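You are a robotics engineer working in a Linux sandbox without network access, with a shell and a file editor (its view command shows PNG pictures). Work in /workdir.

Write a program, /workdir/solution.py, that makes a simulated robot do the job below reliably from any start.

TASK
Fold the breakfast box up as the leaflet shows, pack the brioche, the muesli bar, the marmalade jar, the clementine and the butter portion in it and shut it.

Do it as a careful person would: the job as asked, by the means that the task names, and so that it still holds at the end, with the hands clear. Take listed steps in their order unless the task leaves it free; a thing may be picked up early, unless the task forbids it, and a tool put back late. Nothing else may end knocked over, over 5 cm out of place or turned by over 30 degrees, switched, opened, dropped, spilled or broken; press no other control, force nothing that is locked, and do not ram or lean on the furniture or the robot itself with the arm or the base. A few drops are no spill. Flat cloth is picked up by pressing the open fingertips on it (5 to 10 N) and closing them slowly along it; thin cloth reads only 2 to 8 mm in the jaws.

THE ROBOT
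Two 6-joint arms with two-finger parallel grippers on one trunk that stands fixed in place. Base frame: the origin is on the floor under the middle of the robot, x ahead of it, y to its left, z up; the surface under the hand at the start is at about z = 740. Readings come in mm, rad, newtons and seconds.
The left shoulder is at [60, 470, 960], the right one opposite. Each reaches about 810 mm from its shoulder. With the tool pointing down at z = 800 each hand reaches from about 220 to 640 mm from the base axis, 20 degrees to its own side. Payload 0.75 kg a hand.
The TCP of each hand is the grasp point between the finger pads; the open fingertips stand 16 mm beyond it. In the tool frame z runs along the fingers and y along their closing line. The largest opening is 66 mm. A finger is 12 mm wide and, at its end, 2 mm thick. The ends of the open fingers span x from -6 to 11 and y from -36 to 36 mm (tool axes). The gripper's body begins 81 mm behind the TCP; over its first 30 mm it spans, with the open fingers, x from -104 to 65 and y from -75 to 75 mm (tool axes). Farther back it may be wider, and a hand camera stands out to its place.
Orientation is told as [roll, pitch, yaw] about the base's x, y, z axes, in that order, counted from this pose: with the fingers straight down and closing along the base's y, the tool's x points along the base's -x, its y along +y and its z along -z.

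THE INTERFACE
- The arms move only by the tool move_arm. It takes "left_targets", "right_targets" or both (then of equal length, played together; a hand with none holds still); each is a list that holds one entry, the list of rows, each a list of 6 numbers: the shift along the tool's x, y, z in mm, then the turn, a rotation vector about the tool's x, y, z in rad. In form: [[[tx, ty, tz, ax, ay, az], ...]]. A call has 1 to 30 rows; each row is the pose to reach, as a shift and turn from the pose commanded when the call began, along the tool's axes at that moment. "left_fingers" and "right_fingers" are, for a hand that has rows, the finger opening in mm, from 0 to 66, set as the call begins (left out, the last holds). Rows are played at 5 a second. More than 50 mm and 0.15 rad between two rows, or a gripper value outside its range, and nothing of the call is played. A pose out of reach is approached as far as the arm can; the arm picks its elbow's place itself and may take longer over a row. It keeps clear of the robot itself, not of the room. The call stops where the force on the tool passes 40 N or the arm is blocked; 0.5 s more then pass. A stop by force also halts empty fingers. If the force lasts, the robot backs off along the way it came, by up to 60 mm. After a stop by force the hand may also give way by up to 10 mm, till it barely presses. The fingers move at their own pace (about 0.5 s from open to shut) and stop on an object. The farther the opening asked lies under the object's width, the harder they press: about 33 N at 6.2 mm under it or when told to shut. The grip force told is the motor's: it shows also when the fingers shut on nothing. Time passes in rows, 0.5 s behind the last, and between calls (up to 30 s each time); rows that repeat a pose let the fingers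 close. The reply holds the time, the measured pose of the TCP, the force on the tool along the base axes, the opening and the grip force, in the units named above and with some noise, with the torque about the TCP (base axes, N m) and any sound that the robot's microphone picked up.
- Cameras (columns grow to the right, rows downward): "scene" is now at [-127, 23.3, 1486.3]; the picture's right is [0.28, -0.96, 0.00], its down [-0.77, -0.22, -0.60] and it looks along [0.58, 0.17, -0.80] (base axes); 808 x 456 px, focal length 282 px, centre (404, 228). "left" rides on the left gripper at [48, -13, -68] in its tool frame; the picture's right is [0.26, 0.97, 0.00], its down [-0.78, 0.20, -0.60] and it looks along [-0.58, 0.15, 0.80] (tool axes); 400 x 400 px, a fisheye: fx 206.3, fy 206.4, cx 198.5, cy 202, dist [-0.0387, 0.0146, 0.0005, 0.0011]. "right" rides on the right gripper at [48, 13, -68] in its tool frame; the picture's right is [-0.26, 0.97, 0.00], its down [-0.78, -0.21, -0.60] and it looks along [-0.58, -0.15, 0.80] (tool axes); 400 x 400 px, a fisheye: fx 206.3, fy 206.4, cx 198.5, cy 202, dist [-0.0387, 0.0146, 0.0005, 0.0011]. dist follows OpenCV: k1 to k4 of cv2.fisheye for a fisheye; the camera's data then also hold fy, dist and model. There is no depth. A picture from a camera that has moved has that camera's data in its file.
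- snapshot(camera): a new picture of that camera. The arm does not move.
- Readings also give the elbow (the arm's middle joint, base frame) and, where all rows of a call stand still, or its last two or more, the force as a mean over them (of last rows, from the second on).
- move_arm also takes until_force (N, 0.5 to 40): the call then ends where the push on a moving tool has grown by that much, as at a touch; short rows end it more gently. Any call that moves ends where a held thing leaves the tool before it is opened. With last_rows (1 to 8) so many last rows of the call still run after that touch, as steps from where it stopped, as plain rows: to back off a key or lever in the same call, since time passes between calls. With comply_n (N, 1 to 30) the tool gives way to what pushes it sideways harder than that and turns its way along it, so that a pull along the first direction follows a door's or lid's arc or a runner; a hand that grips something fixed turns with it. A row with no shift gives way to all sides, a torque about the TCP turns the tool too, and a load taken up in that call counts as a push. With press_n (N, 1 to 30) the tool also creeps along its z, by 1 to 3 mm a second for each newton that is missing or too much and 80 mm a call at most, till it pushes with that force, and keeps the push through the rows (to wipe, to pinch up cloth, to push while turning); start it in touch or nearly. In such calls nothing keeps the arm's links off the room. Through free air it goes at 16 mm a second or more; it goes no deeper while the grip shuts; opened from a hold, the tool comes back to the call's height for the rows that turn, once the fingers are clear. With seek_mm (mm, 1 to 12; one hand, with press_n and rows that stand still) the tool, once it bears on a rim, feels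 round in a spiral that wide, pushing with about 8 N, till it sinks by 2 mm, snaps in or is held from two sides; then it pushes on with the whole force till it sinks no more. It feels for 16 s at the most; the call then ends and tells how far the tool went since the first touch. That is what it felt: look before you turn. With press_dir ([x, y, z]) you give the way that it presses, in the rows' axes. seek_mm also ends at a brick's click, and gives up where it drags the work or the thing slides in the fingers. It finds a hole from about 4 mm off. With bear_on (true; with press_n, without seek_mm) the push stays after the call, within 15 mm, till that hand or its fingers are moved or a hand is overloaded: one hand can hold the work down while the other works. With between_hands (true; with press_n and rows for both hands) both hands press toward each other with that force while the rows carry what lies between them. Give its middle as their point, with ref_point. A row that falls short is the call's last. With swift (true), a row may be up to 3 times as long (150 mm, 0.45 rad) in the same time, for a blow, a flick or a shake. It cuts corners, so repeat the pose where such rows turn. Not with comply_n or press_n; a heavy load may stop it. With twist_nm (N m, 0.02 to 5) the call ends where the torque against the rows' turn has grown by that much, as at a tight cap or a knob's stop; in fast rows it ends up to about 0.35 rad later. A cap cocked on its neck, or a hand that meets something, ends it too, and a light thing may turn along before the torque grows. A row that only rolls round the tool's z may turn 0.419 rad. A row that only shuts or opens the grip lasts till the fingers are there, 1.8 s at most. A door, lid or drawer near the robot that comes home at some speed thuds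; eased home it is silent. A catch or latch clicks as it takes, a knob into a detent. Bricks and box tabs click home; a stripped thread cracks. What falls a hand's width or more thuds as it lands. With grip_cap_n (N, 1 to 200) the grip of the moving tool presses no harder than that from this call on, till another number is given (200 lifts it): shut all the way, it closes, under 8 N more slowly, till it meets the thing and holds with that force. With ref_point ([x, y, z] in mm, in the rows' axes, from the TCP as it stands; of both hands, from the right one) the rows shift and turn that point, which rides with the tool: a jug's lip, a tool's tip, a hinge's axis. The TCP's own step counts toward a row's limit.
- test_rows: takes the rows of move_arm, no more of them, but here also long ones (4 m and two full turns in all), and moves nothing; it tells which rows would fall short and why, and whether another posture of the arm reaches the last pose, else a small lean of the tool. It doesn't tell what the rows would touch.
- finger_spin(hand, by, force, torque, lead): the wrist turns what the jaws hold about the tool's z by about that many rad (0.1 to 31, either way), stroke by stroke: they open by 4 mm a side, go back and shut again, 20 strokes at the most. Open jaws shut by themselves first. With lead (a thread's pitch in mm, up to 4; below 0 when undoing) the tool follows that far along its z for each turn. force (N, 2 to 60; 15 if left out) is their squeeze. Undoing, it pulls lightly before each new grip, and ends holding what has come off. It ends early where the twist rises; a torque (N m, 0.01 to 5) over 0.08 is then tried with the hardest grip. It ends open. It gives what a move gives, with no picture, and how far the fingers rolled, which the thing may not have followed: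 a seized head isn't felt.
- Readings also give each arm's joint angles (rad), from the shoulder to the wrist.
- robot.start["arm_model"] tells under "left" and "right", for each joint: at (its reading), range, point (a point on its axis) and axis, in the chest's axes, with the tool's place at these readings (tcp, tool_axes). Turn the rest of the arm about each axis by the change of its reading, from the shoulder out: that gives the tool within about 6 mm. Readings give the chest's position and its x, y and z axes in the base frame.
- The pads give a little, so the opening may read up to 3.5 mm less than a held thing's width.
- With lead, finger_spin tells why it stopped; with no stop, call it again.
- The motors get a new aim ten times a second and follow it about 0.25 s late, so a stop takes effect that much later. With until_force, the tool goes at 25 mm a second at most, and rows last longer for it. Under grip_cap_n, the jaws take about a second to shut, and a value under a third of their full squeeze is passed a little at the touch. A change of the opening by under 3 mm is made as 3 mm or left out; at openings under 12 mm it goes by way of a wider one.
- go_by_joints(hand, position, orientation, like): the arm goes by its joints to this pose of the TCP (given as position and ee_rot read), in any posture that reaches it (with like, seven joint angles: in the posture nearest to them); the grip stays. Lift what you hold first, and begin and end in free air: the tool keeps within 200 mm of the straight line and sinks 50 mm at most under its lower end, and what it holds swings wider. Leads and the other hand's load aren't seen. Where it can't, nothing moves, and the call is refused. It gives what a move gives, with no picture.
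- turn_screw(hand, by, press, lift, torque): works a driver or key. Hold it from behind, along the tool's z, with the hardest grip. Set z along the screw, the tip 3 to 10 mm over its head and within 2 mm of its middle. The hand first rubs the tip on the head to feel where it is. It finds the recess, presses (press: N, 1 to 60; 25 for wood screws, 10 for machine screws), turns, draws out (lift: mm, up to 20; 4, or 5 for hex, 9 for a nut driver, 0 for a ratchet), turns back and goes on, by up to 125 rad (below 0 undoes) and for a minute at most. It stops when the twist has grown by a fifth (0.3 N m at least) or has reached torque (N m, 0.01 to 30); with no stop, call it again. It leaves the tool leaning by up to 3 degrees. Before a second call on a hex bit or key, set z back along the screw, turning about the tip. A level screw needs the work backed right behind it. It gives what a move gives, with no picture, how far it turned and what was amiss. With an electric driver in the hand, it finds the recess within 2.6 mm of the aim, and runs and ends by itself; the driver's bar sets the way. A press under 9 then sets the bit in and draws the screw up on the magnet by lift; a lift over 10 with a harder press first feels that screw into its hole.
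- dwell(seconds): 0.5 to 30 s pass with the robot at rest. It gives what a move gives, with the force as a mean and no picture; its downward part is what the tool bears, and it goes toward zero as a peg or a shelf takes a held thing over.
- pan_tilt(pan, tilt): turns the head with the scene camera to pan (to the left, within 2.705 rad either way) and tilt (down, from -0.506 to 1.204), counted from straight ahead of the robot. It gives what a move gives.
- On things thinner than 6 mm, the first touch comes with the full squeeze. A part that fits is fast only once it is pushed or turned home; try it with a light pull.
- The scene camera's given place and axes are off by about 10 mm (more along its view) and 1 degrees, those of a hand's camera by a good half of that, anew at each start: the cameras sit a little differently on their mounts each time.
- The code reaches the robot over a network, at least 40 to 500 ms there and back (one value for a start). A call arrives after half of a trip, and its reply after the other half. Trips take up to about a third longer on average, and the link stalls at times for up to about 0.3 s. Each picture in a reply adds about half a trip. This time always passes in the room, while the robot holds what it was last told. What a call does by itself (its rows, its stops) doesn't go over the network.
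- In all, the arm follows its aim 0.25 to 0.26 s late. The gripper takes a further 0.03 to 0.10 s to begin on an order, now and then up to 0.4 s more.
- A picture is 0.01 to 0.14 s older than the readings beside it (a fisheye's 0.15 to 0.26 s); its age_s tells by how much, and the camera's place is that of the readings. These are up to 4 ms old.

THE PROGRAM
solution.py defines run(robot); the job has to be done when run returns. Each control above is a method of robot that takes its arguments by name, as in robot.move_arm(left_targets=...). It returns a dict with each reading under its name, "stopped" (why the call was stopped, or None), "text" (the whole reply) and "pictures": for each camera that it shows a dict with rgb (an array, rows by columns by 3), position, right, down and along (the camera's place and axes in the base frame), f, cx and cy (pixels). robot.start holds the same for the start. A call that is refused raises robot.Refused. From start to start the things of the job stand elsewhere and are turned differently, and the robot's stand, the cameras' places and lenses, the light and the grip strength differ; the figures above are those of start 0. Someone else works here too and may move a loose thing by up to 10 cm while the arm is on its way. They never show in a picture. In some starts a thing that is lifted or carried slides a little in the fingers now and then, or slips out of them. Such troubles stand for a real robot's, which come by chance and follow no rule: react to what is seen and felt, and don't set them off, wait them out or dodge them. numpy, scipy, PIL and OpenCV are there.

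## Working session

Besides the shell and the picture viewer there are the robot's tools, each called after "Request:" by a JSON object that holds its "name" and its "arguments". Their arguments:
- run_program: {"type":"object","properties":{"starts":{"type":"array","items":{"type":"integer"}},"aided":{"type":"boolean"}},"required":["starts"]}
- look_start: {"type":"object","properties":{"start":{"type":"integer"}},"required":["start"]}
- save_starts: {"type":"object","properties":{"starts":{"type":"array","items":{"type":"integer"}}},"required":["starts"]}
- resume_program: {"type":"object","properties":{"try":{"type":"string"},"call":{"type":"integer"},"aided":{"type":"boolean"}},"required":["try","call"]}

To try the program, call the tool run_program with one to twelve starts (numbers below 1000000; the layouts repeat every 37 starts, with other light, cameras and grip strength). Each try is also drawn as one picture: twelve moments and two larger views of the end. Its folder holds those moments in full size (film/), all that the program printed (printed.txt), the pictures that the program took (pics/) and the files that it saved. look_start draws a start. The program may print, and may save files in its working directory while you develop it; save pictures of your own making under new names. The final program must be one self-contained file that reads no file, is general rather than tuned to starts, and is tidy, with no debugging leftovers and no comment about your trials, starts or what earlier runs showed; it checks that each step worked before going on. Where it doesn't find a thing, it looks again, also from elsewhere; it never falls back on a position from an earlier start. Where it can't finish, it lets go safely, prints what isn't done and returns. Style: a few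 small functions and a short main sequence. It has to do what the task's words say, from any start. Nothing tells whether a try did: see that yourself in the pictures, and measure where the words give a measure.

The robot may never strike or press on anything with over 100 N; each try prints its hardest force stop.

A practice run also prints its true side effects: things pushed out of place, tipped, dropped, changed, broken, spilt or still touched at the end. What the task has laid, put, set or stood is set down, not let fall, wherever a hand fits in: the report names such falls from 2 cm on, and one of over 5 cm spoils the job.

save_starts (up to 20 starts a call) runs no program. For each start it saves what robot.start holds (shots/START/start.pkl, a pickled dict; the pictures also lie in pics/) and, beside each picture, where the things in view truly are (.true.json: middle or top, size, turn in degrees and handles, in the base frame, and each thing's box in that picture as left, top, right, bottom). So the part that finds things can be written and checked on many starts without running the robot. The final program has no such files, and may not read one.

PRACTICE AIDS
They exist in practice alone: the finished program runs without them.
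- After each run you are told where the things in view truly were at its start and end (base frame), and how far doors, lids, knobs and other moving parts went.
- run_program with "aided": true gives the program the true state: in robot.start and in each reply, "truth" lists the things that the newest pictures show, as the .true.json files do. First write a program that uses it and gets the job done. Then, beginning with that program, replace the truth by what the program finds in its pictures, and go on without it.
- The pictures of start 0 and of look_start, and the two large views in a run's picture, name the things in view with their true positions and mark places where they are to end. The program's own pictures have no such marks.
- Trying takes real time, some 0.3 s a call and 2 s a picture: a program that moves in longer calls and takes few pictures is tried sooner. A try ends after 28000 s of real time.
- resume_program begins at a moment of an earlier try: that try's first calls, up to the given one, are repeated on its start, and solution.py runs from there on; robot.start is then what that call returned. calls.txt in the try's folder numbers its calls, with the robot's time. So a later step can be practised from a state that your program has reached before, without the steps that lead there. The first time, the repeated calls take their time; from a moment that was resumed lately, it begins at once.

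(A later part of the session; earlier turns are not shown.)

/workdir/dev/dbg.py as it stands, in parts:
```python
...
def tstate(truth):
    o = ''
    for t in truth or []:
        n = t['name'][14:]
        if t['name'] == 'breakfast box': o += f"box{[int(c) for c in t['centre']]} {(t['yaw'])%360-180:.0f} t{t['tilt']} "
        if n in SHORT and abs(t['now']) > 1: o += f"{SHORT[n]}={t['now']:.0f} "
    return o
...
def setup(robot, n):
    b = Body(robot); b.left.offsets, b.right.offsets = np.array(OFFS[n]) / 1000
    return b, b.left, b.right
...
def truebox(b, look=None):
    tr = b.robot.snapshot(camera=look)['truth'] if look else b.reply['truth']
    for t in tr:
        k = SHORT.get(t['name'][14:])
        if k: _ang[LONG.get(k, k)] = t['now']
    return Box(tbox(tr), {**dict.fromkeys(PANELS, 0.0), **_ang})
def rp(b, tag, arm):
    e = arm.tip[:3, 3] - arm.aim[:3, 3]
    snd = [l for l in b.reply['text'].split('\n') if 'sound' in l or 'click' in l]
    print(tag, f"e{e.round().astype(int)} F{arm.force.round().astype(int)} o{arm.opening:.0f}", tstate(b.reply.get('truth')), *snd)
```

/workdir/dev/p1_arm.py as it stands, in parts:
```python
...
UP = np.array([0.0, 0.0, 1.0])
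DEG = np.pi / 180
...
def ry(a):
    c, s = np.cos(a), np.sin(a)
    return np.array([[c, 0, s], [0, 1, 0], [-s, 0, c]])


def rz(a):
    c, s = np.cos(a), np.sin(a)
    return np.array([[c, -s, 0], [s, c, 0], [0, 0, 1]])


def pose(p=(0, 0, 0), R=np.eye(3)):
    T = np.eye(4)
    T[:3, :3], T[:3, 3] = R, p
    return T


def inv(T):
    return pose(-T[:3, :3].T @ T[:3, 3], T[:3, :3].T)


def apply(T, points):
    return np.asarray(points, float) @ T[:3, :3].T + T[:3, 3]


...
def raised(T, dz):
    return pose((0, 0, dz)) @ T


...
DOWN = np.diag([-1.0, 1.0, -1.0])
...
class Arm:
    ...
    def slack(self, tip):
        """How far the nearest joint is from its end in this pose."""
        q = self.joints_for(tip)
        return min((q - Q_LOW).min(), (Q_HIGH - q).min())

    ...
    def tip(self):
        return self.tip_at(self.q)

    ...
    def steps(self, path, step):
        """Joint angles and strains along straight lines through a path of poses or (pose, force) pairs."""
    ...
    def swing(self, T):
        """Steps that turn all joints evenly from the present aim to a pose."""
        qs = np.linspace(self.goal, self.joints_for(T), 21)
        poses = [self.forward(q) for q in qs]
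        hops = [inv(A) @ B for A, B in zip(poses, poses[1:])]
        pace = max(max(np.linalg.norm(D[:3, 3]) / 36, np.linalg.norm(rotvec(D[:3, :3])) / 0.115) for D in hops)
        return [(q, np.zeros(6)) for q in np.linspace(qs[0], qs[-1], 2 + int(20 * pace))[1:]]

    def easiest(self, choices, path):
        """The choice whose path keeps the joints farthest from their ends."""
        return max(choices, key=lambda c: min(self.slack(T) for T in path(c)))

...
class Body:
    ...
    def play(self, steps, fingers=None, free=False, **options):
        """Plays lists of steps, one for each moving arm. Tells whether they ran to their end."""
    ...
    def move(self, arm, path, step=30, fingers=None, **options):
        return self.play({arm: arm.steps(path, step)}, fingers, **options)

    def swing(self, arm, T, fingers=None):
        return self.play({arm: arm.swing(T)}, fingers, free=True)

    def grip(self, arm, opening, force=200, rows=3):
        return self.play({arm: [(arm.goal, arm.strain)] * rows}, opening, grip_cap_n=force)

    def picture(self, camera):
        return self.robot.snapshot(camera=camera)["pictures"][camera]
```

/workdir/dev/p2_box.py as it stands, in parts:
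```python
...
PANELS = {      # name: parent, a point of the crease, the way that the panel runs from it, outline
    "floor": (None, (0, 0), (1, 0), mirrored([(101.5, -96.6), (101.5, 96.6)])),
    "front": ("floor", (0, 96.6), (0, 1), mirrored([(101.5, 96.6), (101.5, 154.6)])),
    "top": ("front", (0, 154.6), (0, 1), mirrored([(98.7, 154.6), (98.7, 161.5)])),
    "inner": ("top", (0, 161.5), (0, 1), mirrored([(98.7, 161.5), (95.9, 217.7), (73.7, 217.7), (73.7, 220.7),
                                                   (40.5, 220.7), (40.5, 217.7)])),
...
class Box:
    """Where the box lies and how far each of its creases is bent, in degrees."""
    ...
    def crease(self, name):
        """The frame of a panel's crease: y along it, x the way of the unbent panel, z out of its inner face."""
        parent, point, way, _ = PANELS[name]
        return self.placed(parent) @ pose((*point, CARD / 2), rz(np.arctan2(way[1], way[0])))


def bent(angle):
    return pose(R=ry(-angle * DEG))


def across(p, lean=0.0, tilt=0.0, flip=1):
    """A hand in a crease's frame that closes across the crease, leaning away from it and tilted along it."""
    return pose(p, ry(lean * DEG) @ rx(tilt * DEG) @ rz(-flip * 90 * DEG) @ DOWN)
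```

```bash
cd /workdir && cat dev/e25.py && cat dev/e26.py && cat runs/038_start26/printed.txt | head -80; ls dev; ls start0/pics
```

```text
def side(b, name, s, goal):
    R = b.right
    H = truebox(b, 'scene').crease(name); y, f = 106 * s, -s
    def at(x, z, lean, a=0): return H @ bent(a) @ across((x, y, z), lean, 0, f)
    b.move(R, [at(28, 80, 4)], fingers=66, free=True, grip_cap_n=200); b.picture('right')
    b.move(R, [at(28.4, 12, 4)], free=True)
    T = at(28.4, 2, 4); b.move(R, [T, (T, -4 * UP)], step=4)
    b.grip(R, 55.5, rows=1)
    def seat():
        b.move(R, [(at(28.4, 0.5, 1.3), -11 * UP)], step=4)
        b.grip(R, 52, rows=1); b.grip(R, 48, rows=1); rp(b, 'pinch', R); print(apply(inv(H) @ R.tip, [(0, -27 * f, 0), (0, 27 * f, 0)])[:, 2])
        if R.opening < 50: raise Trouble
    seat()
    if goal is not None:
        b.move(R, [at(28.4, 1, 1.3)], step=6); H = Box(goal).crease(name)
        b.move(R, [at(28.4, 1, 1.3)], step=10); rp(b, 'moved', R)
        b.grip(R, 55.5, rows=1); seat()
    b.move(R, [(raised(at(28.4, 0, 1.3, a), a / 20), -np.interp(a, (10, 30), (10, 0)) * UP) for a in range(2, 59, 4)], step=8); rp(b, 'roll', R)
    for k in range(4):
        b.robot.dwell(seconds=3)
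        b.move(R, [at(30, 5, 0, 30), at(30, 6, 4)], step=12, fingers=66, grip_cap_n=14); rp(b, 'back', R)
        for w in (50, 42, 34, 26, 18, 10, 0):
            b.move(R, [at(w / 2 - 1, 3, 3)] * 2, step=8, fingers=w); rp(b, w, R)
            if R.opening > w + 4: break
        w = R.opening
        b.move(R, [raised(at(w / 2 - 1, 0, 0, a), 4) for a in range(0, 45, 4)], step=8, fingers=max(0, w - 3)); rp(b, 'roll', R)
        if w < 8: break
    b.robot.dwell(seconds=4)
    b.move(R, [at(0, 5, 0, 5)], step=8)
    b.move(R, [at(0, 8, 8), at(0, 9, 8), at(10, 80, 8)], step=15, fingers=50); rp(b, 'left', R)
    b.move(R, [pose((330, -450, 960), DOWN)], free=True)
def run(robot):
    b, L, R = setup(robot, 26)
    b.move(R, [raised(R.tip, -30)], free=True)
    side(b, "near", -1, pose((400, -290, 740), rz(-18 * DEG)))
    side(b, "far", 1, None)
    b.picture('scene')
def run(robot):
    b, L, R = setup(robot, 26)
    b.play({R: R.steps([raised(R.tip, -30)], 30), L: L.steps([raised(L.tip, -30)], 30)}, free=True)
    name, s = 'near', -1
    box = truebox(b, 'scene'); H = box.crease(name); y, f = 106 * s, -s
    F = box.crease('front'); T = F @ across((45, -30, 1), 40, 0, 1); print(L.slack(T))
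    b.swing(L, raised(T, 120), 0); b.move(L, [raised(T, 15)], free=True)
    b.move(R, [H @ across((28, y, 80), 4, 0, f)], fingers=66, free=True); b.picture('right')
    for k, (lean, tilt, yaw, cap, P) in enumerate(((1.5, 0, 0, 12, 9), (1.5, 10, 0, 12, 9), (1.5, 10, 3, 12, 9), (1.5, 10, -3, 12, 9), (1.5, 10, 0, 7.9, 7), (1.5, 0, 0, 7.9, 7), (2.3, 10, 0, 12, 9), (0.9, 10, 0, 12, 9), (1.5, 10, 0, 12, 5))):
        H = truebox(b).crease(name)
        def at(x, z, lean, yw=0): return H @ pose((x, y, z), rz((yaw + yw) * DEG)) @ across((0, 0, 0), lean, -tilt, f)
        def st(): return '%.1f/%.0f %s' % (R.opening, b.reply['right_finger_force'], apply(inv(H) @ R.tip, [(0, -27 * f, 0), (0, 27 * f, 0)])[:, 2])
        b.move(R, [at(28, 12, lean)], free=True, fingers=66, grip_cap_n=200)
        b.move(R, [at(28, 1, lean), (at(28, 1, lean), -P * UP)], step=4); o = [st()]
        b.move(R, [(at(29, 1, lean), -P * UP)] * 7, fingers=47, grip_cap_n=cap); o += [st()]
        b.move(R, [(at(29, 0.5, lean, w), -(P + 2) * UP) for w in (3, -3, 0)], step=4); o += [st()]
        b.grip(R, 45, 18, rows=1); o += [st()]
        T = truebox(b).crease('front') @ across((45, -30, 1), 40, 0, 1); b.move(L, [raised(T, 15), T, (T, -13 * UP)], step=8)
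        b.grip(R, 55, rows=1); b.move(R, [at(28, 25, 4)], step=6)
        print(lean, tilt, yaw, cap, P, *o, tstate(b.reply['truth']), sep=' | '); b.move(L, [raised(T, 15)], step=8)
-0.22485848105514794
  !! left hand out of reach, approached as far as the arm can: row 1 (row 1: joint 2 at its end (1 is at the shoulder); short by 12.0 mm and 0.0 rad)
  !! left hand out of reach, approached as far as the arm can: row 3 (row 3: joint 2 at its end (1 is at the shoulder); short by 9.0 mm and 0.0 rad)
1.5 | 0 | 0 | 12 | 9 | 65.9/0 [ 1.3 -0.4] | 61.2/10 [ 1.3 -0.6] | 61.2/11 [ 1.3 -0.6] | 58.3/18 [ 1.3 -0.5] | box[421, -251, 742] -8 t0 
  !! left hand out of reach, approached as far as the arm can: row 2 (row 2: joint 2 at its end (1 is at the shoulder); short by 8.0 mm and 0.0 rad)
  !! left hand out of reach, approached as far as the arm can: row 1 (row 1: joint 2 at its end (1 is at the shoulder); short by 4.0 mm and 0.0 rad)
1.5 | 10 | 0 | 12 | 9 | 65.9/0 [2.3 0.8] | 59.8/10 [2.2 0.6] | 58.7/11 [2.2 0.9] | 51.1/17 [2.2 1. ] | box[421, -254, 742] -9 t0 
  !! left hand out of reach, approached as far as the arm can: row 2 (row 2: joint 2 at its end (1 is at the shoulder); short by 8.0 mm and 0.017 rad)
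  !! left hand out of reach, approached as far as the arm can: row 1 (row 1: joint 2 at its end (1 is at the shoulder); short by 4.0 mm and 0.0 rad)
1.5 | 10 | 3 | 12 | 9 | 65.9/0 [2.2 0.8] | 59.8/11 [2.1 0.6] | 53.6/10 [2.4 1.2] | 46.8/4 [2.6 1.3] | box[426, -254, 742] -8 t0 
  !! left hand out of reach, approached as far as the arm can: row 1 (row 1: joint 2 at its end (1 is at the shoulder); short by 6.0 mm and 0.0 rad)
  !! left hand out of reach, approached as far as the arm can: row 1 (row 1: joint 2 at its end (1 is at the shoulder); short by 5.0 mm and 0.0 rad)
1.5 | 10 | -3 | 12 | 9 | 65.9/0 [2.1 0.4] | 55.8/10 [2.3 0.5] | 51.8/10 [ 0.5 -0.7] | 51.8/17 [ 0.1 -0.9] | box[424, -258, 758] -9 t4 
  !! left hand out of reach, approached as far as the arm can: row 1 (row 1: joint 2 at its end (1 is at the shoulder); short by 6.0 mm and 0.0 rad)
  !! left hand out of reach, approached as far as the arm can: row 1 (row 1: joint 2 at its end (1 is at the shoulder); short by 6.0 mm and 0.0 rad)
1.5 | 10 | 0 | 7.9 | 7 | 65.5/0 [ 0.5 -0.7] | 52.2/7 [-0.1 -0.8] | 51.8/7 [-0.1 -0.8] | 51.5/16 [-0.2 -0.9] | box[425, -260, 758] -9 t3 nearFE=-2 
  !! left hand out of reach, approached as far as the arm can: row 1 (row 1: joint 2 at its end (1 is at the shoulder); short by 6.0 mm and 0.0 rad)
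  !! left hand out of reach, approached as far as the arm can: row 1 (row 1: joint 2 at its end (1 is at the shoulder); short by 5.0 mm and 0.0 rad)
1.5 | 0 | 0 | 7.9 | 7 | 65.5/0 [-0.3 -1.7] | 51.8/6 [-0.5 -1.8] | 51.8/7 [-0.8 -1.8] | 51.5/16 [-0.7 -1.9] | box[429, -259, 759] -9 t3 
  !! left hand out of reach, approached as far as the arm can: row 1 (row 1: joint 2 at its end (1 is at the shoulder); short by 7.0 mm and 0.0 rad)
  !! left hand out of reach, approached as far as the arm can: row 1 (row 1: joint 2 at its end (1 is at the shoulder); short by 7.0 mm and 0.0 rad)
2.3 | 10 | 0 | 12 | 9 | 65.2/0 [ 0.8 -0.6] | 51.8/10 [ 0.5 -0.8] | 51.8/10 [ 0.5 -0.9] | 51.5/17 [ 0.3 -0.9] | box[431, -258, 759] -10 t4 nearFE=2 nearBE=1 back=1 
  !! left hand out of reach, approached as far as the arm can: row 1 (row 1: joint 2 at its end (1 is at the shoulder); short by 5.0 mm and 0.0 rad)
  !! left hand out of reach, approached as far as the arm can: row 1 (row 1: joint 2 at its end (1 is at the shoulder); short by 6.0 mm and 0.017 rad)
0.9 | 10 | 0 | 12 | 9 | 65.5/0 [-0.4 -0.8] | 51.8/10 [-0.3 -0.7] | 51.8/10 [-0.5 -0.7] | 51.5/17 [-0.5 -0.7] | box[433, -260, 759] -11 t3 nearBE=1 
  !! left hand out of reach, approached as far as the arm can: row 1 (row 1: joint 2 at its end (1 is at the shoulder); short by 8.0 mm and 0.017 rad)
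  !! left hand out of reach, approached as far as the arm can: row 1 (row 1: joint 2 at its end (1 is at the shoulder); short by 6.0 mm and 0.017 rad)
1.5 | 10 | 0 | 12 | 5 | 65.2/0 [ 0.3 -0.8] | 51.8/10 [-0.3 -1. ] | 51.8/10 [ 0.2 -0.5] | 51.5/17 [ 0.1 -0.5] | box[434, -259, 759] -12 t4 nearBE=1 
  !! left hand out of reach, approached as far as the arm can: row 1 (row 1: joint 2 at its end (1 is at the shoulder); short by 7.0 mm and 0.017 rad)
an10.py
an9.py
armdata.pkl
armfit.py
armfit2.py
dbg.py
e1.py
e10.py
e11.py
e12.py
e13.py
e14.py
e15.py
e16.py
e17.py
e18.py
e19.py
e2.py
e20.py
e21.py
e22.py
e23.py
e24.py
e25.py
e26.py
e3.py
e4.py
e5.py
e6.py
e7.py
e8.py
e9.py
e_cal.py
fingfit.py
fitshape.py
flatfit.py
kin.py
lay.py
lib0.py
mont.py
p1_arm.py
p2_box.py
plan0.py
top.py
vis0.py
000_left.json
000_left.png
000_right.json
000_right.png
000_scene.json
000_scene.png
```

```bash
cd /workdir && cat > dev/e27.py <<'EOF'
def side(b, name, s, goal):
    R = b.right
    H = truebox(b, 'scene').crease(name); y, f = 106 * s, -s
    def at(x, z, lean, a=0, tilt=0, yw=0): return H @ bent(a) @ pose((x, y, z), rz(yw * DEG)) @ across((0, 0, 0), lean, tilt * s, f)
    def st(tag): print(tag, '%.1f/%.0f %s' % (R.opening, b.reply['right_finger_force'], apply(inv(H) @ R.tip, [(0, -27 * f, 0), (0, 27 * f, 0)])[:, [0, 2]].ravel()), tstate(b.reply['truth']))
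    b.move(R, [at(33, 80, 4, 0, 8)], fingers=52.7, free=True, grip_cap_n=200); b.picture('right')
    for k in range(4):
        b.move(R, [at(33, 12, 4, 0, 8)], free=True); st('air')
        b.move(R, [at(33, 1, 4, 0, 8), (at(32, 1, 4, 0, 8), -4 * UP), (at(24, 1, 4, 0, 8), -4 * UP)], step=4); st('push')
        b.move(R, [(at(23 - i, 0.5, 3.5 - 0.55 * i, 0, 8), -(5 + 0.6 * i) * UP) for i in range(8)], step=4); st('lean')
        b.move(R, [(at(16, 0, 0, 0, t, w), -10 * UP) for t, w in ((6, 3), (3, -3), (0, 2), (0, 0))], step=4); st('wiggle')
        b.grip(R, 47, 16, rows=1); st('pinch')
        H = truebox(b).crease(name)
        if R.opening > 50: break
        b.move(R, [at(33, 20, 4, 0, 8)], fingers=60, grip_cap_n=200); b.grip(R, 52.7)
    else: raise Trouble
    if goal is not None:
        b.move(R, [at(28.4, 1, 1.3)], step=6); H = Box(goal).crease(name)
        b.move(R, [at(28.4, 1, 1.3)], step=10); rp(b, 'moved', R)
    b.move(R, [(raised(at(28.4, 0, 1.3, a), a / 20), -np.interp(a, (10, 30), (10, 0)) * UP) for a in range(0, 59, 4)], step=8); rp(b, 'roll', R)
    for k in range(4):
        b.robot.dwell(seconds=3)
        b.move(R, [at(30, 5, 0, 30), at(30, 6, 4)], step=12, fingers=66, grip_cap_n=14); rp(b, 'back', R)
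        for w in (50, 42, 34, 26, 18, 10, 0):
            b.move(R, [at(w / 2 - 1, 3, 3)] * 2, step=8, fingers=w)
            if R.opening > w + 4: break
        rp(b, w, R)
        w = R.opening
        b.move(R, [raised(at(w / 2 - 1, 0, 0, a), 4) for a in range(0, 45, 4)], step=8, fingers=max(0, w - 3)); rp(b, 'roll', R)
        if w < 8: break
    b.robot.dwell(seconds=4)
    b.move(R, [at(0, 5, 0, 5)], step=8)
    b.move(R, [at(0, 8, 8), at(0, 9, 8), at(10, 80, 8)], step=15, fingers=50); rp(b, 'left', R)
    b.move(R, [pose((330, -450, 960), DOWN)], free=True)
def run(robot):
    b, L, R = setup(robot, 26)
    b.move(R, [raised(R.tip, -30)], free=True)
    side(b, "near", -1, pose((400, -290, 740), rz(-18 * DEG)))
    side(b, "far", 1, None)
    b.picture('scene')
EOF
./mk dev/e27.py
```

```text
(no output)
```

Request:
{"name": "resume_program", "arguments": {"try": "023_start26", "call": 28, "aided": true}}

```text
start 26: the program crashed; ended at 99 s after 32 calls; force stops 0; side effects: none; picture: runs/039_start26/film.png
truly, at the start (base frame, mm): breakfast box middle [423.0, -117.0, 741.0], turned 168.0 degrees; brioche middle [413.0, 219.0, 757.0], turned -7.0 degrees; breakfast box inside top [422.0, -119.0, 743.0], turned 168.0 degrees; muesli bar middle [411.0, 337.0, 749.0], turned 127.0 degrees; marmalade jar middle [664.0, 177.0, 760.0], turned 74.0 degrees; clementine middle [554.0, 393.0, 759.0], turned 70.0 degrees; butter portion middle [271.0, 197.0, 748.0], turned 11.0 degrees; breakfast box right side middle [295.0, -90.0, 741.0], turned to 0.0 degrees (shut 90.0, open 0.0); breakfast box right front ear middle [320.0, 30.0, 741.0], turned to -0.0 degrees (shut 90.0, open 0.0); breakfast box right back ear middle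 [270.0, -210.0, 741.0], turned to 0.0 degrees (shut 90.0, open 0.0); breakfast box front wall middle [449.0, 6.0, 741.0], turned to -0.0 degrees (shut 90.0, open 0.0); breakfast box wall top middle [455.0, 38.0, 741.0], turned to -0.0 degrees (shut 90.0, open 0.0); breakfast box back wall middle [397.0, -240.0, 741.0], turned to -0.0 degrees (shut 90.0, open 0.0); breakfast box inner wall middle [462.0, 69.0, 741.0], turned to -0.0 degrees (shut 90.0, open 0.0); breakfast box right lid wing middle [254.0, -337.0, 741.0], turned to 0.0 degrees (shut 90.0, open 0.0); breakfast box left side middle [551.0, -144.0, 741.0], turned to 0.0 degrees (shut 90.0, open 0.0)
truly, at the end (base frame, mm): breakfast box middle [446.0, -245.0, 742.0], turned 167.0 degrees; brioche middle [413.0, 219.0, 757.0], turned -7.0 degrees; breakfast box inside top [446.0, -246.0, 743.0], turned 167.0 degrees; muesli bar middle [411.0, 337.0, 749.0], turned 127.0 degrees; marmalade jar middle [664.0, 177.0, 760.0], turned 74.0 degrees; clementine middle [554.0, 393.0, 759.0], turned 70.0 degrees; butter portion middle [271.0, 197.0, 748.0], turned 11.0 degrees; breakfast box right front ear middle [348.0, -95.0, 742.0], turned to 0.0 degrees (shut 90.0, open 0.0); breakfast box right side middle [319.0, -214.0, 742.0], turned to 0.0 degrees (shut 90.0, open 0.0); breakfast box front wall middle [475.0, -122.0, 742.0], turned to 0.0 degrees (shut 90.0, open 0.0); breakfast box wall top middle [483.0, -91.0, 742.0], turned to 0.0 degrees (shut 90.0, open 0.0); breakfast box inner wall middle [490.0, -60.0, 742.0], turned to 0.0 degrees (shut 90.0, open 0.0); breakfast box right back ear middle [291.0, -334.0, 742.0], turned to 0.0 degrees (shut 90.0, open 0.0); breakfast box left front ear middle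 [602.0, -156.0, 742.0], turned to 0.0 degrees (shut 90.0, open 0.0); breakfast box back wall middle [417.0, -367.0, 742.0], turned to -0.0 degrees (shut 90.0, open 0.0); breakfast box left side middle [573.0, -275.0, 742.0], turned to 0.0 degrees (shut 90.0, open 0.0)
truly, parts that move: breakfast box right side turns from 90 (shut) to 0 (open) degrees: 0 at the start, 0 to 0 on the way, 0 at the end; breakfast box right front ear turns from 90 (shut) to 0 (open) degrees: -0 at the start, -0 to -0 on the way, 0 at the end; breakfast box right back ear turns from 90 (shut) to 0 (open) degrees: 0 at the start, 0 to 0 on the way, 0 at the end; breakfast box front wall turns from 90 (shut) to 0 (open) degrees: -0 at the start, -0 to -0 on the way, 0 at the end; breakfast box wall top turns from 90 (shut) to 0 (open) degrees: -0 at the start, -0 to -0 on the way, 0 at the end; breakfast box back wall turns from 90 (shut) to 0 (open) degrees: -0 at the start, -0 to -0 on the way, -0 at the end; breakfast box inner wall turns from 90 (shut) to 0 (open) degrees: -0 at the start, -0 to -0 on the way, 0 at the end; breakfast box right lid wing turns from 90 (shut) to 0 (open) degrees: 0 at the start, 0 to 0 on the way, 0 at the end
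air 52.9/0 [ 3.5 13.3 57.4  9.2] box[420, -247, 742] -7 t0 
push 54.4/3 [ 4.3  2.2 58.2 -1.1] box[420, -247, 742] -7 t0 
lean 51.1/0 [-2.1  1.7 51.9  2.5] box[423, -246, 742] -8 t0 
wiggle 51.5/0 [-3.7  1.6 50.3  1.6] box[423, -246, 742] -9 t0 
pinch 46.4/0 [-6.3  1.4 47.7  1.4] box[423, -246, 742] -9 t0 
air 52.6/0 [ 3.6 11.  57.4  7.1] box[426, -247, 742] -9 t0 
push 53.3/2 [ 2.2  2.2 56.1 -1.1] box[427, -247, 742] -10 t0 
lean 50.8/0 [-2.3  2.1 51.6  3. ] box[429, -246, 742] -11 t0 
wiggle 51.1/0 [-3.3  1.3 50.7  1.6] box[430, -245, 742] -11 t0 
pinch 45.7/0 [-6.   1.2 48.   1.2] box[430, -245, 742] -11 t0 
air 52.9/0 [ 3.9 13.4 57.7  9.5] box[433, -246, 742] -11 t0 
push 52.6/0 [ 1.8  2.2 55.7 -1. ] box[434, -245, 742] -11 t0 
lean 51.1/0 [-1.6  1.9 52.4  2.8] box[436, -244, 742] -12 t0 
wiggle 51.5/0 [-3.2  1.4 50.8  1.7] box[438, -243, 742] -12 t0 
pinch 46.4/0 [-5.6  1.5 48.4  1.7] box[438, -243, 742] -12 t0 
air 52.6/0 [ 4.8 11.7 58.7  8. ] box[440, -244, 742] -12 t0 
push 53.3/2 [ 4.1  2.3 58.  -0.9] box[440, -244, 742] -12 t0 
lean 50.8/0 [ 0.1  2.  54.1  3. ] box[442, -244, 742] -13 t0 
wiggle 51.1/0 [-1.5  1.5 52.5  1.9] box[443, -243, 742] -13 t0 
pinch 46.1/0 [-3.9  1.2 50.1  1.2] box[443, -243, 742] -13 t0 
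Traceback (most recent call last):
  File "solution.py", line 388, in run
    side(b, "near", -1, pose((400, -290, 740), rz(-18 * DEG)))
    ~~~~^^^^^^^^^^^^^^^^^^^^^^^^^^^^^^^^^^^^^^^^^^^^^^^^^^^^^^
  File "solution.py", line 366, in side
    else: raise Trouble
          ^^^^^^^^^^^^^
<run_path>.Trouble
```

```bash
cd /workdir
cat >> dev/p1_arm.py <<'EOF'


def reaching(arm, p, tilt):
    """A hand at p that points away from its shoulder by this many degrees and closes level."""
    d = np.asarray(p) - arm.shoulder
    return pose(p, rz(np.arctan2(d[1], d[0])) @ ry(-tilt * DEG) @ DOWN)
EOF
cat > dev/e28.py <<'EOF'
def side(b, name, s, v0):
    R = b.right
    H = truebox(b).crease(name)
    def at(x, v, z, lean=0): return H @ across((x, v * s, z), lean, 0, f)
    f = R.easiest((1, -1), lambda f: [H @ across((60, v0 * s, 0), 0, 0, f)])
    print(name, f, R.slack(at(66, v0, 0)))
    b.swing(R, at(68, v0 - 30, 70), 0); b.picture('right')
    b.move(R, [at(68, v0 - 30, 10)], free=True)
    P = -7 * UP
    b.move(R, [at(68, v0 - 30, -1), (at(68, v0 - 30, -1.5), P), (at(58, v0 - 28, -1.5), P)], step=4)
    for k in range(1, 7):
        b.move(R, [(at(58 - 7 * k, v0 - 28 + 12 * k, -1.5), P)], step=4); print(apply(inv(H), R.tip[:3, 3]), end=' '); rp(b, k, R)
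    b.move(R, [at(-10, v0, 25)], step=6); rp(b, 'up', R); b.robot.dwell(seconds=3)
    b.move(R, [at(40, v0, 25), at(40, v0, 90)], step=15); rp(b, 'off', R)
def run(robot):
    b, L, R = setup(robot, 26)
    b.play({R: R.steps([raised(R.tip, -30)], 30), L: L.steps([raised(L.tip, -30)], 30)}, free=True)
    box = truebox(b, 'scene'); T = reaching(L, apply(box.frame, (-50, 135, 3)), 32); print(L.slack(T))
    b.swing(L, raised(T, 80), 66); b.move(L, [raised(T, 15)], free=True); b.move(L, [T, (T, -13 * UP)], step=5)
    side(b, "near", -1, 40)
    side(b, "far", 1, 0)
    b.picture('scene')
EOF
./mk dev/e28.py
```

```text
(no output)
```

Request:
{"name": "resume_program", "arguments": {"try": "023_start26", "call": 28, "aided": true}}

```text
start 26: the program ran to its end; ended at 112 s after 32 calls; force stops 7, the hardest at 50 N; side effects: none; picture: runs/040_start26/film.png
truly, at the start (base frame, mm): breakfast box middle [423.0, -117.0, 741.0], turned 168.0 degrees; brioche middle [413.0, 219.0, 757.0], turned -7.0 degrees; breakfast box inside top [422.0, -119.0, 743.0], turned 168.0 degrees; muesli bar middle [411.0, 337.0, 749.0], turned 127.0 degrees; marmalade jar middle [664.0, 177.0, 760.0], turned 74.0 degrees; clementine middle [554.0, 393.0, 759.0], turned 70.0 degrees; butter portion middle [271.0, 197.0, 748.0], turned 11.0 degrees; breakfast box right side middle [295.0, -90.0, 741.0], turned to 0.0 degrees (shut 90.0, open 0.0); breakfast box right front ear middle [320.0, 30.0, 741.0], turned to -0.0 degrees (shut 90.0, open 0.0); breakfast box right back ear middle [270.0, -210.0, 741.0], turned to 0.0 degrees (shut 90.0, open 0.0); breakfast box front wall middle [449.0, 6.0, 741.0], turned to -0.0 degrees (shut 90.0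, open 0.0); breakfast box wall top middle [455.0, 38.0, 741.0], turned to -0.0 degrees (shut 90.0, open 0.0); breakfast box back wall middle [397.0, -240.0, 741.0], turned to -0.0 degrees (shut 90.0, open 0.0); breakfast box inner wall middle [462.0, 69.0, 741.0], turned to -0.0 degrees (shut 90.0, open 0.0); breakfast box right lid wing middle [254.0, -337.0, 741.0], turned to 0.0 degrees (shut 90.0, open 0.0); breakfast box left side middle [551.0, -144.0, 741.0], turned to 0.0 degrees (shut 90.0, open 0.0)
truly, at the end (base frame, mm): breakfast box middle [363.0, -224.0, 742.0], turned -180.0 degrees; brioche middle [413.0, 219.0, 757.0], turned -7.0 degrees; breakfast box inside top [363.0, -226.0, 743.0], turned -180.0 degrees; muesli bar middle [411.0, 337.0, 749.0], turned 127.0 degrees; marmalade jar middle [664.0, 177.0, 760.0], turned 74.0 degrees; clementine middle [554.0, 393.0, 759.0], turned 70.0 degrees; butter portion middle [271.0, 197.0, 748.0], turned 11.0 degrees; breakfast box front wall middle [363.0, -99.0, 742.0], turned to -0.0 degrees (shut 90.0, open 0.0); breakfast box wall top middle [362.0, -66.0, 742.0], turned to 0.0 degrees (shut 90.0, open 0.0); breakfast box inner wall middle [362.0, -34.0, 742.0], turned to 0.0 degrees (shut 90.0, open 0.0); breakfast box left front ear middle [493.0, -101.0, 742.0], turned to 0.0 degrees (shut 90.0, open 0.0); breakfast box left side middle [494.0, -224.0, 742.0], turned to 0.2 degrees (shut 90.0, open 0.0); breakfast box left back ear middle [494.0, -346.0, 742.0], turned to 0.1 degrees (shut 90.0, open 0.0); breakfast box right front ear middle [232.0, -102.0, 742.0], turned to 0.0 degrees (shut 90.0, open 0.0); breakfast box right side middle [233.0, -225.0, 742.0], turned to 0.0 degrees (shut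 90.0, open 0.0); breakfast box back wall middle [364.0, -350.0, 741.0], turned to 0.0 degrees (shut 90.0, open 0.0)
truly, parts that move: breakfast box right side turns from 90 (shut) to 0 (open) degrees: 0 at the start, 0 to 0 on the way, 0 at the end; breakfast box right front ear turns from 90 (shut) to 0 (open) degrees: -0 at the start, -0 to -0 on the way, 0 at the end; breakfast box right back ear turns from 90 (shut) to 0 (open) degrees: 0 at the start, 0 to 0 on the way, 0 at the end; breakfast box front wall turns from 90 (shut) to 0 (open) degrees: -0 at the start, -0 to -0 on the way, -0 at the end; breakfast box wall top turns from 90 (shut) to 0 (open) degrees: -0 at the start, -0 to -0 on the way, 0 at the end; breakfast box back wall turns from 90 (shut) to 0 (open) degrees: -0 at the start, -0 to -0 on the way, 0 at the end; breakfast box inner wall turns from 90 (shut) to 0 (open) degrees: -0 at the start, -0 to -0 on the way, 0 at the end; breakfast box right lid wing turns from 90 (shut) to 0 (open) degrees: 0 at the start, 0 to 0 on the way, 0 at the end
0.21765022934760037
near 1 0.45449909059986715
  !! right hand out of reach, approached as far as the arm can: row 2 (row 2: the arm would meet the robot's body; short by 5.0 mm and 0.0 rad)
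  !! stopped in row 6 (right hand): the force on the tool passed its limit at 50 N (the readings are from after the stop); the commanded pose is now the measured one
[ 68.  -10.3  -3.7] 1 e[0 0 0] F[-1  1  0] o0 box[420, -247, 742] -7 t0 
  !! stopped in row 7 (right hand): the force on the tool passed its limit at 41 N (the readings are from after the stop); the commanded pose is now the measured one
[ 67.7 -10.   -3.7] 2 e[0 0 0] F[0 2 8] o0 box[420, -247, 742] -7 t0 
  !! stopped in row 7 (right hand): the force on the tool passed its limit at 42 N (the readings are from after the stop); the commanded pose is now the measured one
[ 67.9 -10.1  -3.7] 3 e[0 0 0] F[0 2 8] o0 box[420, -247, 742] -7 t0 
  !! stopped in row 7 (right hand): the force on the tool passed its limit at 42 N (the readings are from after the stop); the commanded pose is now the measured one
[ 68.1 -10.4  -3.7] 4 e[0 0 0] F[1 3 8] o0 box[420, -247, 742] -7 t0 
  !! stopped in row 7 (right hand): the force on the tool passed its limit at 42 N (the readings are from after the stop); the commanded pose is now the measured one
[ 68.1 -10.4  -3.6] 5 e[0 0 0] F[0 1 8] o0 box[420, -247, 742] -7 t0 
  !! stopped in row 8 (right hand): the force on the tool passed its limit at 44 N (the readings are from after the stop) (hand on the other arm); the commanded pose
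[ 68.  -10.4  -3.2] 6 e[0 0 0] F[2 2 7] o0 box[421, -246, 742] -7 t0 
  !! stopped in row 11 (right hand): the force on the tool passed its limit at 40 N (the readings are from after the stop); the commanded pose is now the measured on
up e[0 0 0] F[-1  0  2] o0 box[421, -246, 742] -7 t0 
off e[ 0 -1  0] F[ 0  1 -4] o0 box[421, -246, 742] -7 t0 
far 1 0.2185504383411434
[ 59.9 -30.9   0.7] 1 e[  7 -16   2] F[12  0  3] o0 box[421, -246, 742] -7 t0 
[ 59.7 -30.9   0.6] 2 e[ 12 -29   2] F[10 -4  4] o0 box[421, -246, 742] -7 t0 
[ 49.8 -14.3   0.4] 3 e[ 10 -24   2] F[ 8 -4  4] o0 box[410, -238, 742] -6 t0 
[31.8 17.5  0.7] 4 e[ 1 -3  2] F[-3 -3  2] o0 box[394, -226, 742] -2 t0 
[29.4 21.4  0.1] 5 e[  5 -11   2] F[-9 -7  8] o0 box[392, -225, 742] -2 t0 
[29.4 21.4  0. ] 6 e[ 10 -24   2] F[ -7 -10  15] o0 box[391, -225, 742] -2 t0 
up e[-1  2 -2] F[ 9  4 -3] o0 box[363, -224, 742] 0 t0 
off e[ 0  1 -1] F[ 1  1 -4] o0 box[363, -224, 742] 0 t0
```

```bash
cd /workdir && ls runs/018*; sed -n '/^def run/,$p' runs/018_start12/*.py 2>/dev/null | head -50; grep -l "20" dev/e1[2-5].py; cat runs/018_start12/printed.txt | cut -c1-170 | head -40; ls -la --time-style=full-iso dev/e1[1-6].py runs/018_start12/printed.txt | cut -c30-
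```

```text
calls.txt
film
film.png
pics
printed.txt
solution.py
def run(robot):
    b = Body(robot); L, R = b.left, b.right
    L.offsets = np.array([-33.8, -2.0, -6.0, 65.3, 43.7, -36.2]) / 1000; R.offsets = np.array([-6.7, -14.1, 17.2, 44.0, -31.2, -35.6]) / 1000
    B = tbox(robot.start['truth'])
    b.play({L: L.steps([pose((330, 450, 1000), DOWN)], 35), R: R.steps([pose((330, -500, 1000), DOWN)], 35)}, free=True)
    robot.pan_tilt(pan=-0.15, tilt=0.95); b.picture('scene')
    OL = rz(90 * DEG) @ ry(10 * DEG) @ DOWN
    b.move(L, [B @ pose((-25, 30, 80), OL), B @ pose((-25, 30, 15), OL)], free=True)
    H = B @ pose((-25, 30, 3), OL); b.move(L, [H, (H, -13 * UP)], step=5); say(b, 'hold', L, B)
    B = tbox(b.reply['truth']); U = B[:3, 0]
    def at(u, z, lean, roll=0): return B @ pose((u, -20, z), ry(lean * DEG) @ rx(roll * DEG) @ rz(-90 * DEG) @ DOWN) @ pose((0, -33, 0))
    def rep(tag):
        Bn = tbox(b.reply['truth']); f = apply(inv(Bn) @ R.tip, [0, 33, 0]); a = [t['now'] for t in b.reply['truth'] if t['name'].endswith('left side')]
        print(tag, f, 'ang %.1f r %.1f' % (np.degrees(np.arctan2(f[2] - 1.5, f[0] - 101.5)), np.hypot(f[2] - 1.5, f[0] - 101.5)), a, (B[:3, :3].T @ R.force).round(0), b.reply['stopped'] or '')
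        return a[0]
    for name, press, roll in (('press', 12, 0), ('roll', 6, 20)):
        B = tbox(b.reply['truth']); U = B[:3, 0]
        b.move(R, [at(164, 70, 4), at(164, 10, 4)], free=True); b.move(R, [at(164, 0, 4), (at(164, 0, 4), -press * UP)], step=4); rep(name)
        b.move(R, [(at(159, 0, 4), -press * UP - (press * .8 + 3) * U)], step=4); rep('in')
        b.move(R, [(at(159.5, 0, 4), -7 * U - 3 * UP)], step=4); rep('ease')
        for a in (4, 4.1, 8, 12, 16, 20, 25, 30, 40, 50, 60, 75, 90, 105, 120):
            r = 58 + a / 10; c, s = np.cos(a * DEG), np.sin(a * DEG); N = max(0, 7 - a / 7); T = min(5, a * .3)
            b.move(R, [(at(101.5 + (58 if a < 35 else 45) * c, (58 if a < 35 else 45) * s, min(4 + a / 2, 12, (80 - a) * .7), roll if a > 4 else 0), (-N * c - T * s) * U + (-N * s + T * c) * UP)], step=4)
            if rep(a) < 1 and a > 10: break
        else:
            b.picture('right')
            for u in (100, 110, 125):
                b.move(R, [at(u, 35, -10)], step=6); rep('back')
            b.move(R, [at(140, 35, 0), at(145, 90, 0)], step=10); rep('up')
            for k in (2, 10, 30): b.take(robot.dwell(seconds=k)); rep('wait')
            return
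dev/e12.py
dev/e13.py
dev/e14.py
dev/e15.py
hold     tip[-24.9  31.5   3.9] aim[-25.  30.   3.] F[ 1. -2. 23.] o65.9 g0.1 | box[323, -72, 741] 6 t0 
press [163.9 -16.9   2.6] ang 1.0 r 62.4 [0.0] [-3. -2. 20.] 
in [161.2 -19.1   2.7] ang 1.2 r 59.7 [0.0] [17.  3.  5.] 
ease [161.4 -17.3   3.2] ang 1.6 r 59.9 [0.2] [-5. -8.  0.] 
4 [160.9 -12.3   3.1] ang 1.6 r 59.4 [-0.0] [-3. -6.  2.] 
4.1 [160.9 -12.3   3.3] ang 1.7 r 59.4 [0.1] [-2. -6.  0.] 
8 [160.9 -12.2   8.1] ang 6.3 r 59.8 [4.8] [-3. -7. -0.] 
12 [160.7 -11.8  12.1] ang 10.1 r 60.1 [8.8] [-4. -7. -0.] 
16 [149.1  -3.7  16.5] ang 17.5 r 49.9 [0.1] [-11.  -8.   1.] 
roll [166.6 -20.2   2.1] ang 0.5 r 65.1 [0.1] [-0. -0. 15.] 
in [159.9 -20.8   2.6] ang 1.1 r 58.4 [0.1] [20.  9.  0.] 
ease [160.6 -21.3   4.5] ang 2.9 r 59.2 [2.0] [ 3. -5. -2.] 
4 [160.7 -21.3   4.7] ang 3.1 r 59.3 [2.0] [ 1. -5.  2.] 
4.1 [160.2 -22.6   5.2] ang 3.6 r 58.8 [3.0] [18.  5. -5.] 
8 [160.2 -22.4   8.7] ang 7.0 r 59.2 [6.3] [ 1. -5. -0.] 
12 [159.7 -22.4  13.1] ang 11.2 r 59.4 [10.4] [ 0. -4. -0.] 
16 [158.9 -22.3  17.4] ang 15.5 r 59.6 [15.0] [ 1. -5. -1.] 
20 [157.3 -22.5  21.9] ang 20.1 r 59.4 [19.7] [16.  5. -7.] 
25 [156.5 -22.4  24.5] ang 22.7 r 59.6 [22.5] [15.  5. -7.] 
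30 [153.5 -22.5  30.8] ang 29.3 r 59.7 [29.5] [15.  5. -6.] 
40 [148.  -22.8  38.5] ang 38.5 r 59.5 [38.5] [17.  4. -1.] 
50 [142.5 -23.2  44.9] ang 46.6 r 59.6 [47.1] [15.  4. -1.] 
60 [135.  -23.4  49.7] ang 55.1 r 58.7 [57.0] [12.  4. -2.] 
75 [114.3 -19.8  46.3] ang 74.0 r 46.6 [78.1] [11.  3. -1.] 
90 [ 99.3 -19.7  46.5] ang 92.9 r 45.0 [95.6] [9. 4. 0.] 
105 [ 88.7 -20.2  43.7] ang 106.8 r 44.1 [109.7] [8. 2. 0.] 
120 [ 85.7 -18.7  40.3] ang 112.2 r 41.9 [115.4] [2. 1. 4.] 
back [ 96.9 -15.5  29.4] ang 99.4 r 28.3 [105.0] [-3. -8.  3.] 
back [104.1 -15.6  26.6] ang 84.1 r 25.2 [93.1] [-5. -9.  2.] 
back [116.  -13.2  25. ] ang 58.3 r 27.6 [81.1] [-5. -7.  2.] 
up [134.   -7.2  80.1] ang 67.5 r 85.1 [62.8] [ 2.  0. -4.] 
wait [134.   -7.2  80.2] ang 67.5 r 85.2 [62.8] [ 0.  1. -4.] 
wait [134.   -7.2  80.2] ang 67.5 r 85.2 [62.8] [-1.  1. -5.] 
wait [134.   -7.2  80.4] ang 67.6 r 85.3 [62.8] [-0.  1. -4.] 
 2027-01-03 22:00:49.582158559 +0000 dev/e11.py
 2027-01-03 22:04:21.490817968 +0000 dev/e12.py
 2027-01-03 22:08:21.623098155 +0000 dev/e13.py
 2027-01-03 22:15:05.941529006 +0000 dev/e14.py
 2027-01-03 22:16:57.541798064 +0000 dev/e15.py
 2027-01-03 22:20:21.785655630 +0000 dev/e16.py
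 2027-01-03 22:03:22.594815816 +0000 runs/018_start12/printed.txt
```

View /workdir/runs/040_start26/film.png

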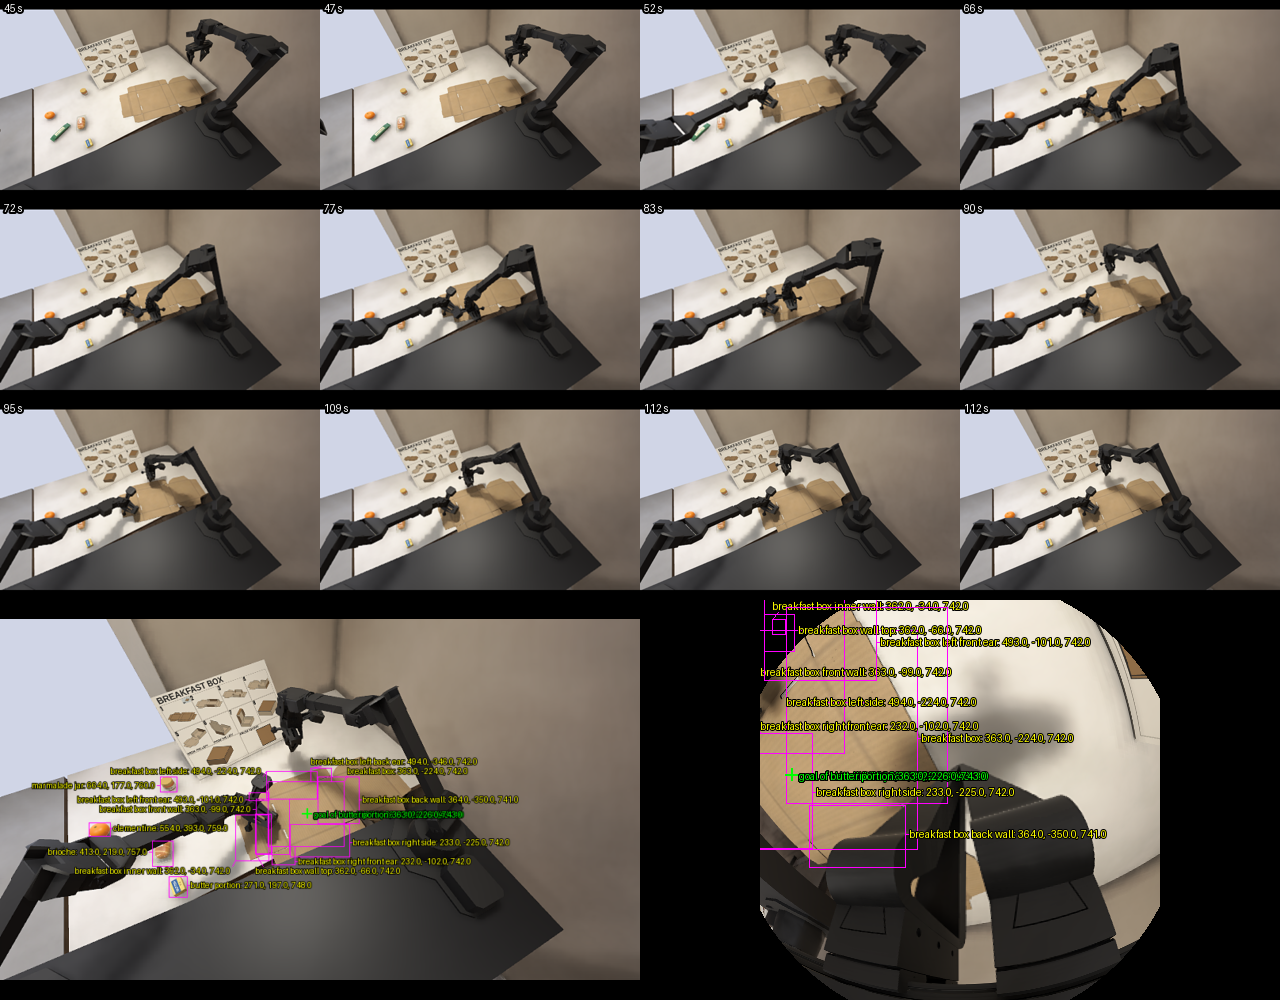

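```bash
cd /workdir
cat > dev/e29.py <<'EOF'
def ear(b, name, cap, P, tilt):
    R = b.right
    box = truebox(b, 'scene'); H = box.crease(name)
    y = apply(inv(H) @ box.frame, (126.5 * np.sign(PANELS[name][1][0]), 0, 0))[1]
    def at(x, z, lean, a=0, t=0, f=None): return H @ bent(a) @ across((x, y, z), lean, t, f or flip)
    flip = R.easiest((1, -1), lambda f: [at(30, 0, 3, a, 0, f) for a in (0, 40)])
    print(name, cap, P, flip, R.slack(at(30, 0, 3)))
    b.swing(R, at(31, 70, 4), 66); b.picture('right')
    b.move(R, [at(31, 10, 4)], free=True, grip_cap_n=200)
    b.move(R, [at(31, 0.5, 4), (at(30, 0.5, 4), -3 * UP)], step=4)
    b.move(R, [(at(30, 0.5, l), -P * UP) for l in np.linspace(3, 0, 13)], step=4, fingers=30, grip_cap_n=cap); rp(b, 'pinch', R)
    for a in (8, 16, 26, 40):
        b.move(R, [(at(30, 0.5, 3, a, tilt), -P * UP)], step=3); rp(b, a, R)
        if R.opening < 45: break
    else: b.robot.dwell(seconds=2)
    b.move(R, [raised(R.aim, 15), at(30, 80, 0)], step=10, fingers=66, grip_cap_n=200); rp(b, 'off', R)
def run(robot):
    b, L, R = setup(robot, 26)
    b.play({R: R.steps([raised(R.tip, -30)], 30), L: L.steps([raised(L.tip, -30)], 30)}, free=True)
    box = truebox(b, 'scene')
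    def tab(v, z): return box.frame @ pose((-57, v, z), rz(-90 * DEG) @ ry(-20 * DEG) @ DOWN)
    print(L.slack(tab(222, 0)))
    b.swing(L, tab(230, 80), 48); b.picture('left'); b.move(L, [tab(230, 12)], free=True); b.move(L, [tab(230, 1), (tab(230, 1), -3 * UP), (tab(214, 1), -3 * UP)], step=4); rp(b, 'in', L)
    b.grip(L, 0, 15, rows=5); rp(b, 'pinch', L)
    for z in (10, 40, 100, 2): b.move(L, [tab(214, z)], step=8); rp(b, z, L)
    b.grip(L, 48); b.move(L, [tab(240, 100), tab(400, 150)])
    ear(b, 'near front ear', 4, 12, 0)
    ear(b, 'far back ear', 6, 13, 0)
    ear(b, 'near back ear', 5, 12, 0)
    b.picture('scene')
EOF
./mk dev/e29.py
```

```text
(no output)
```

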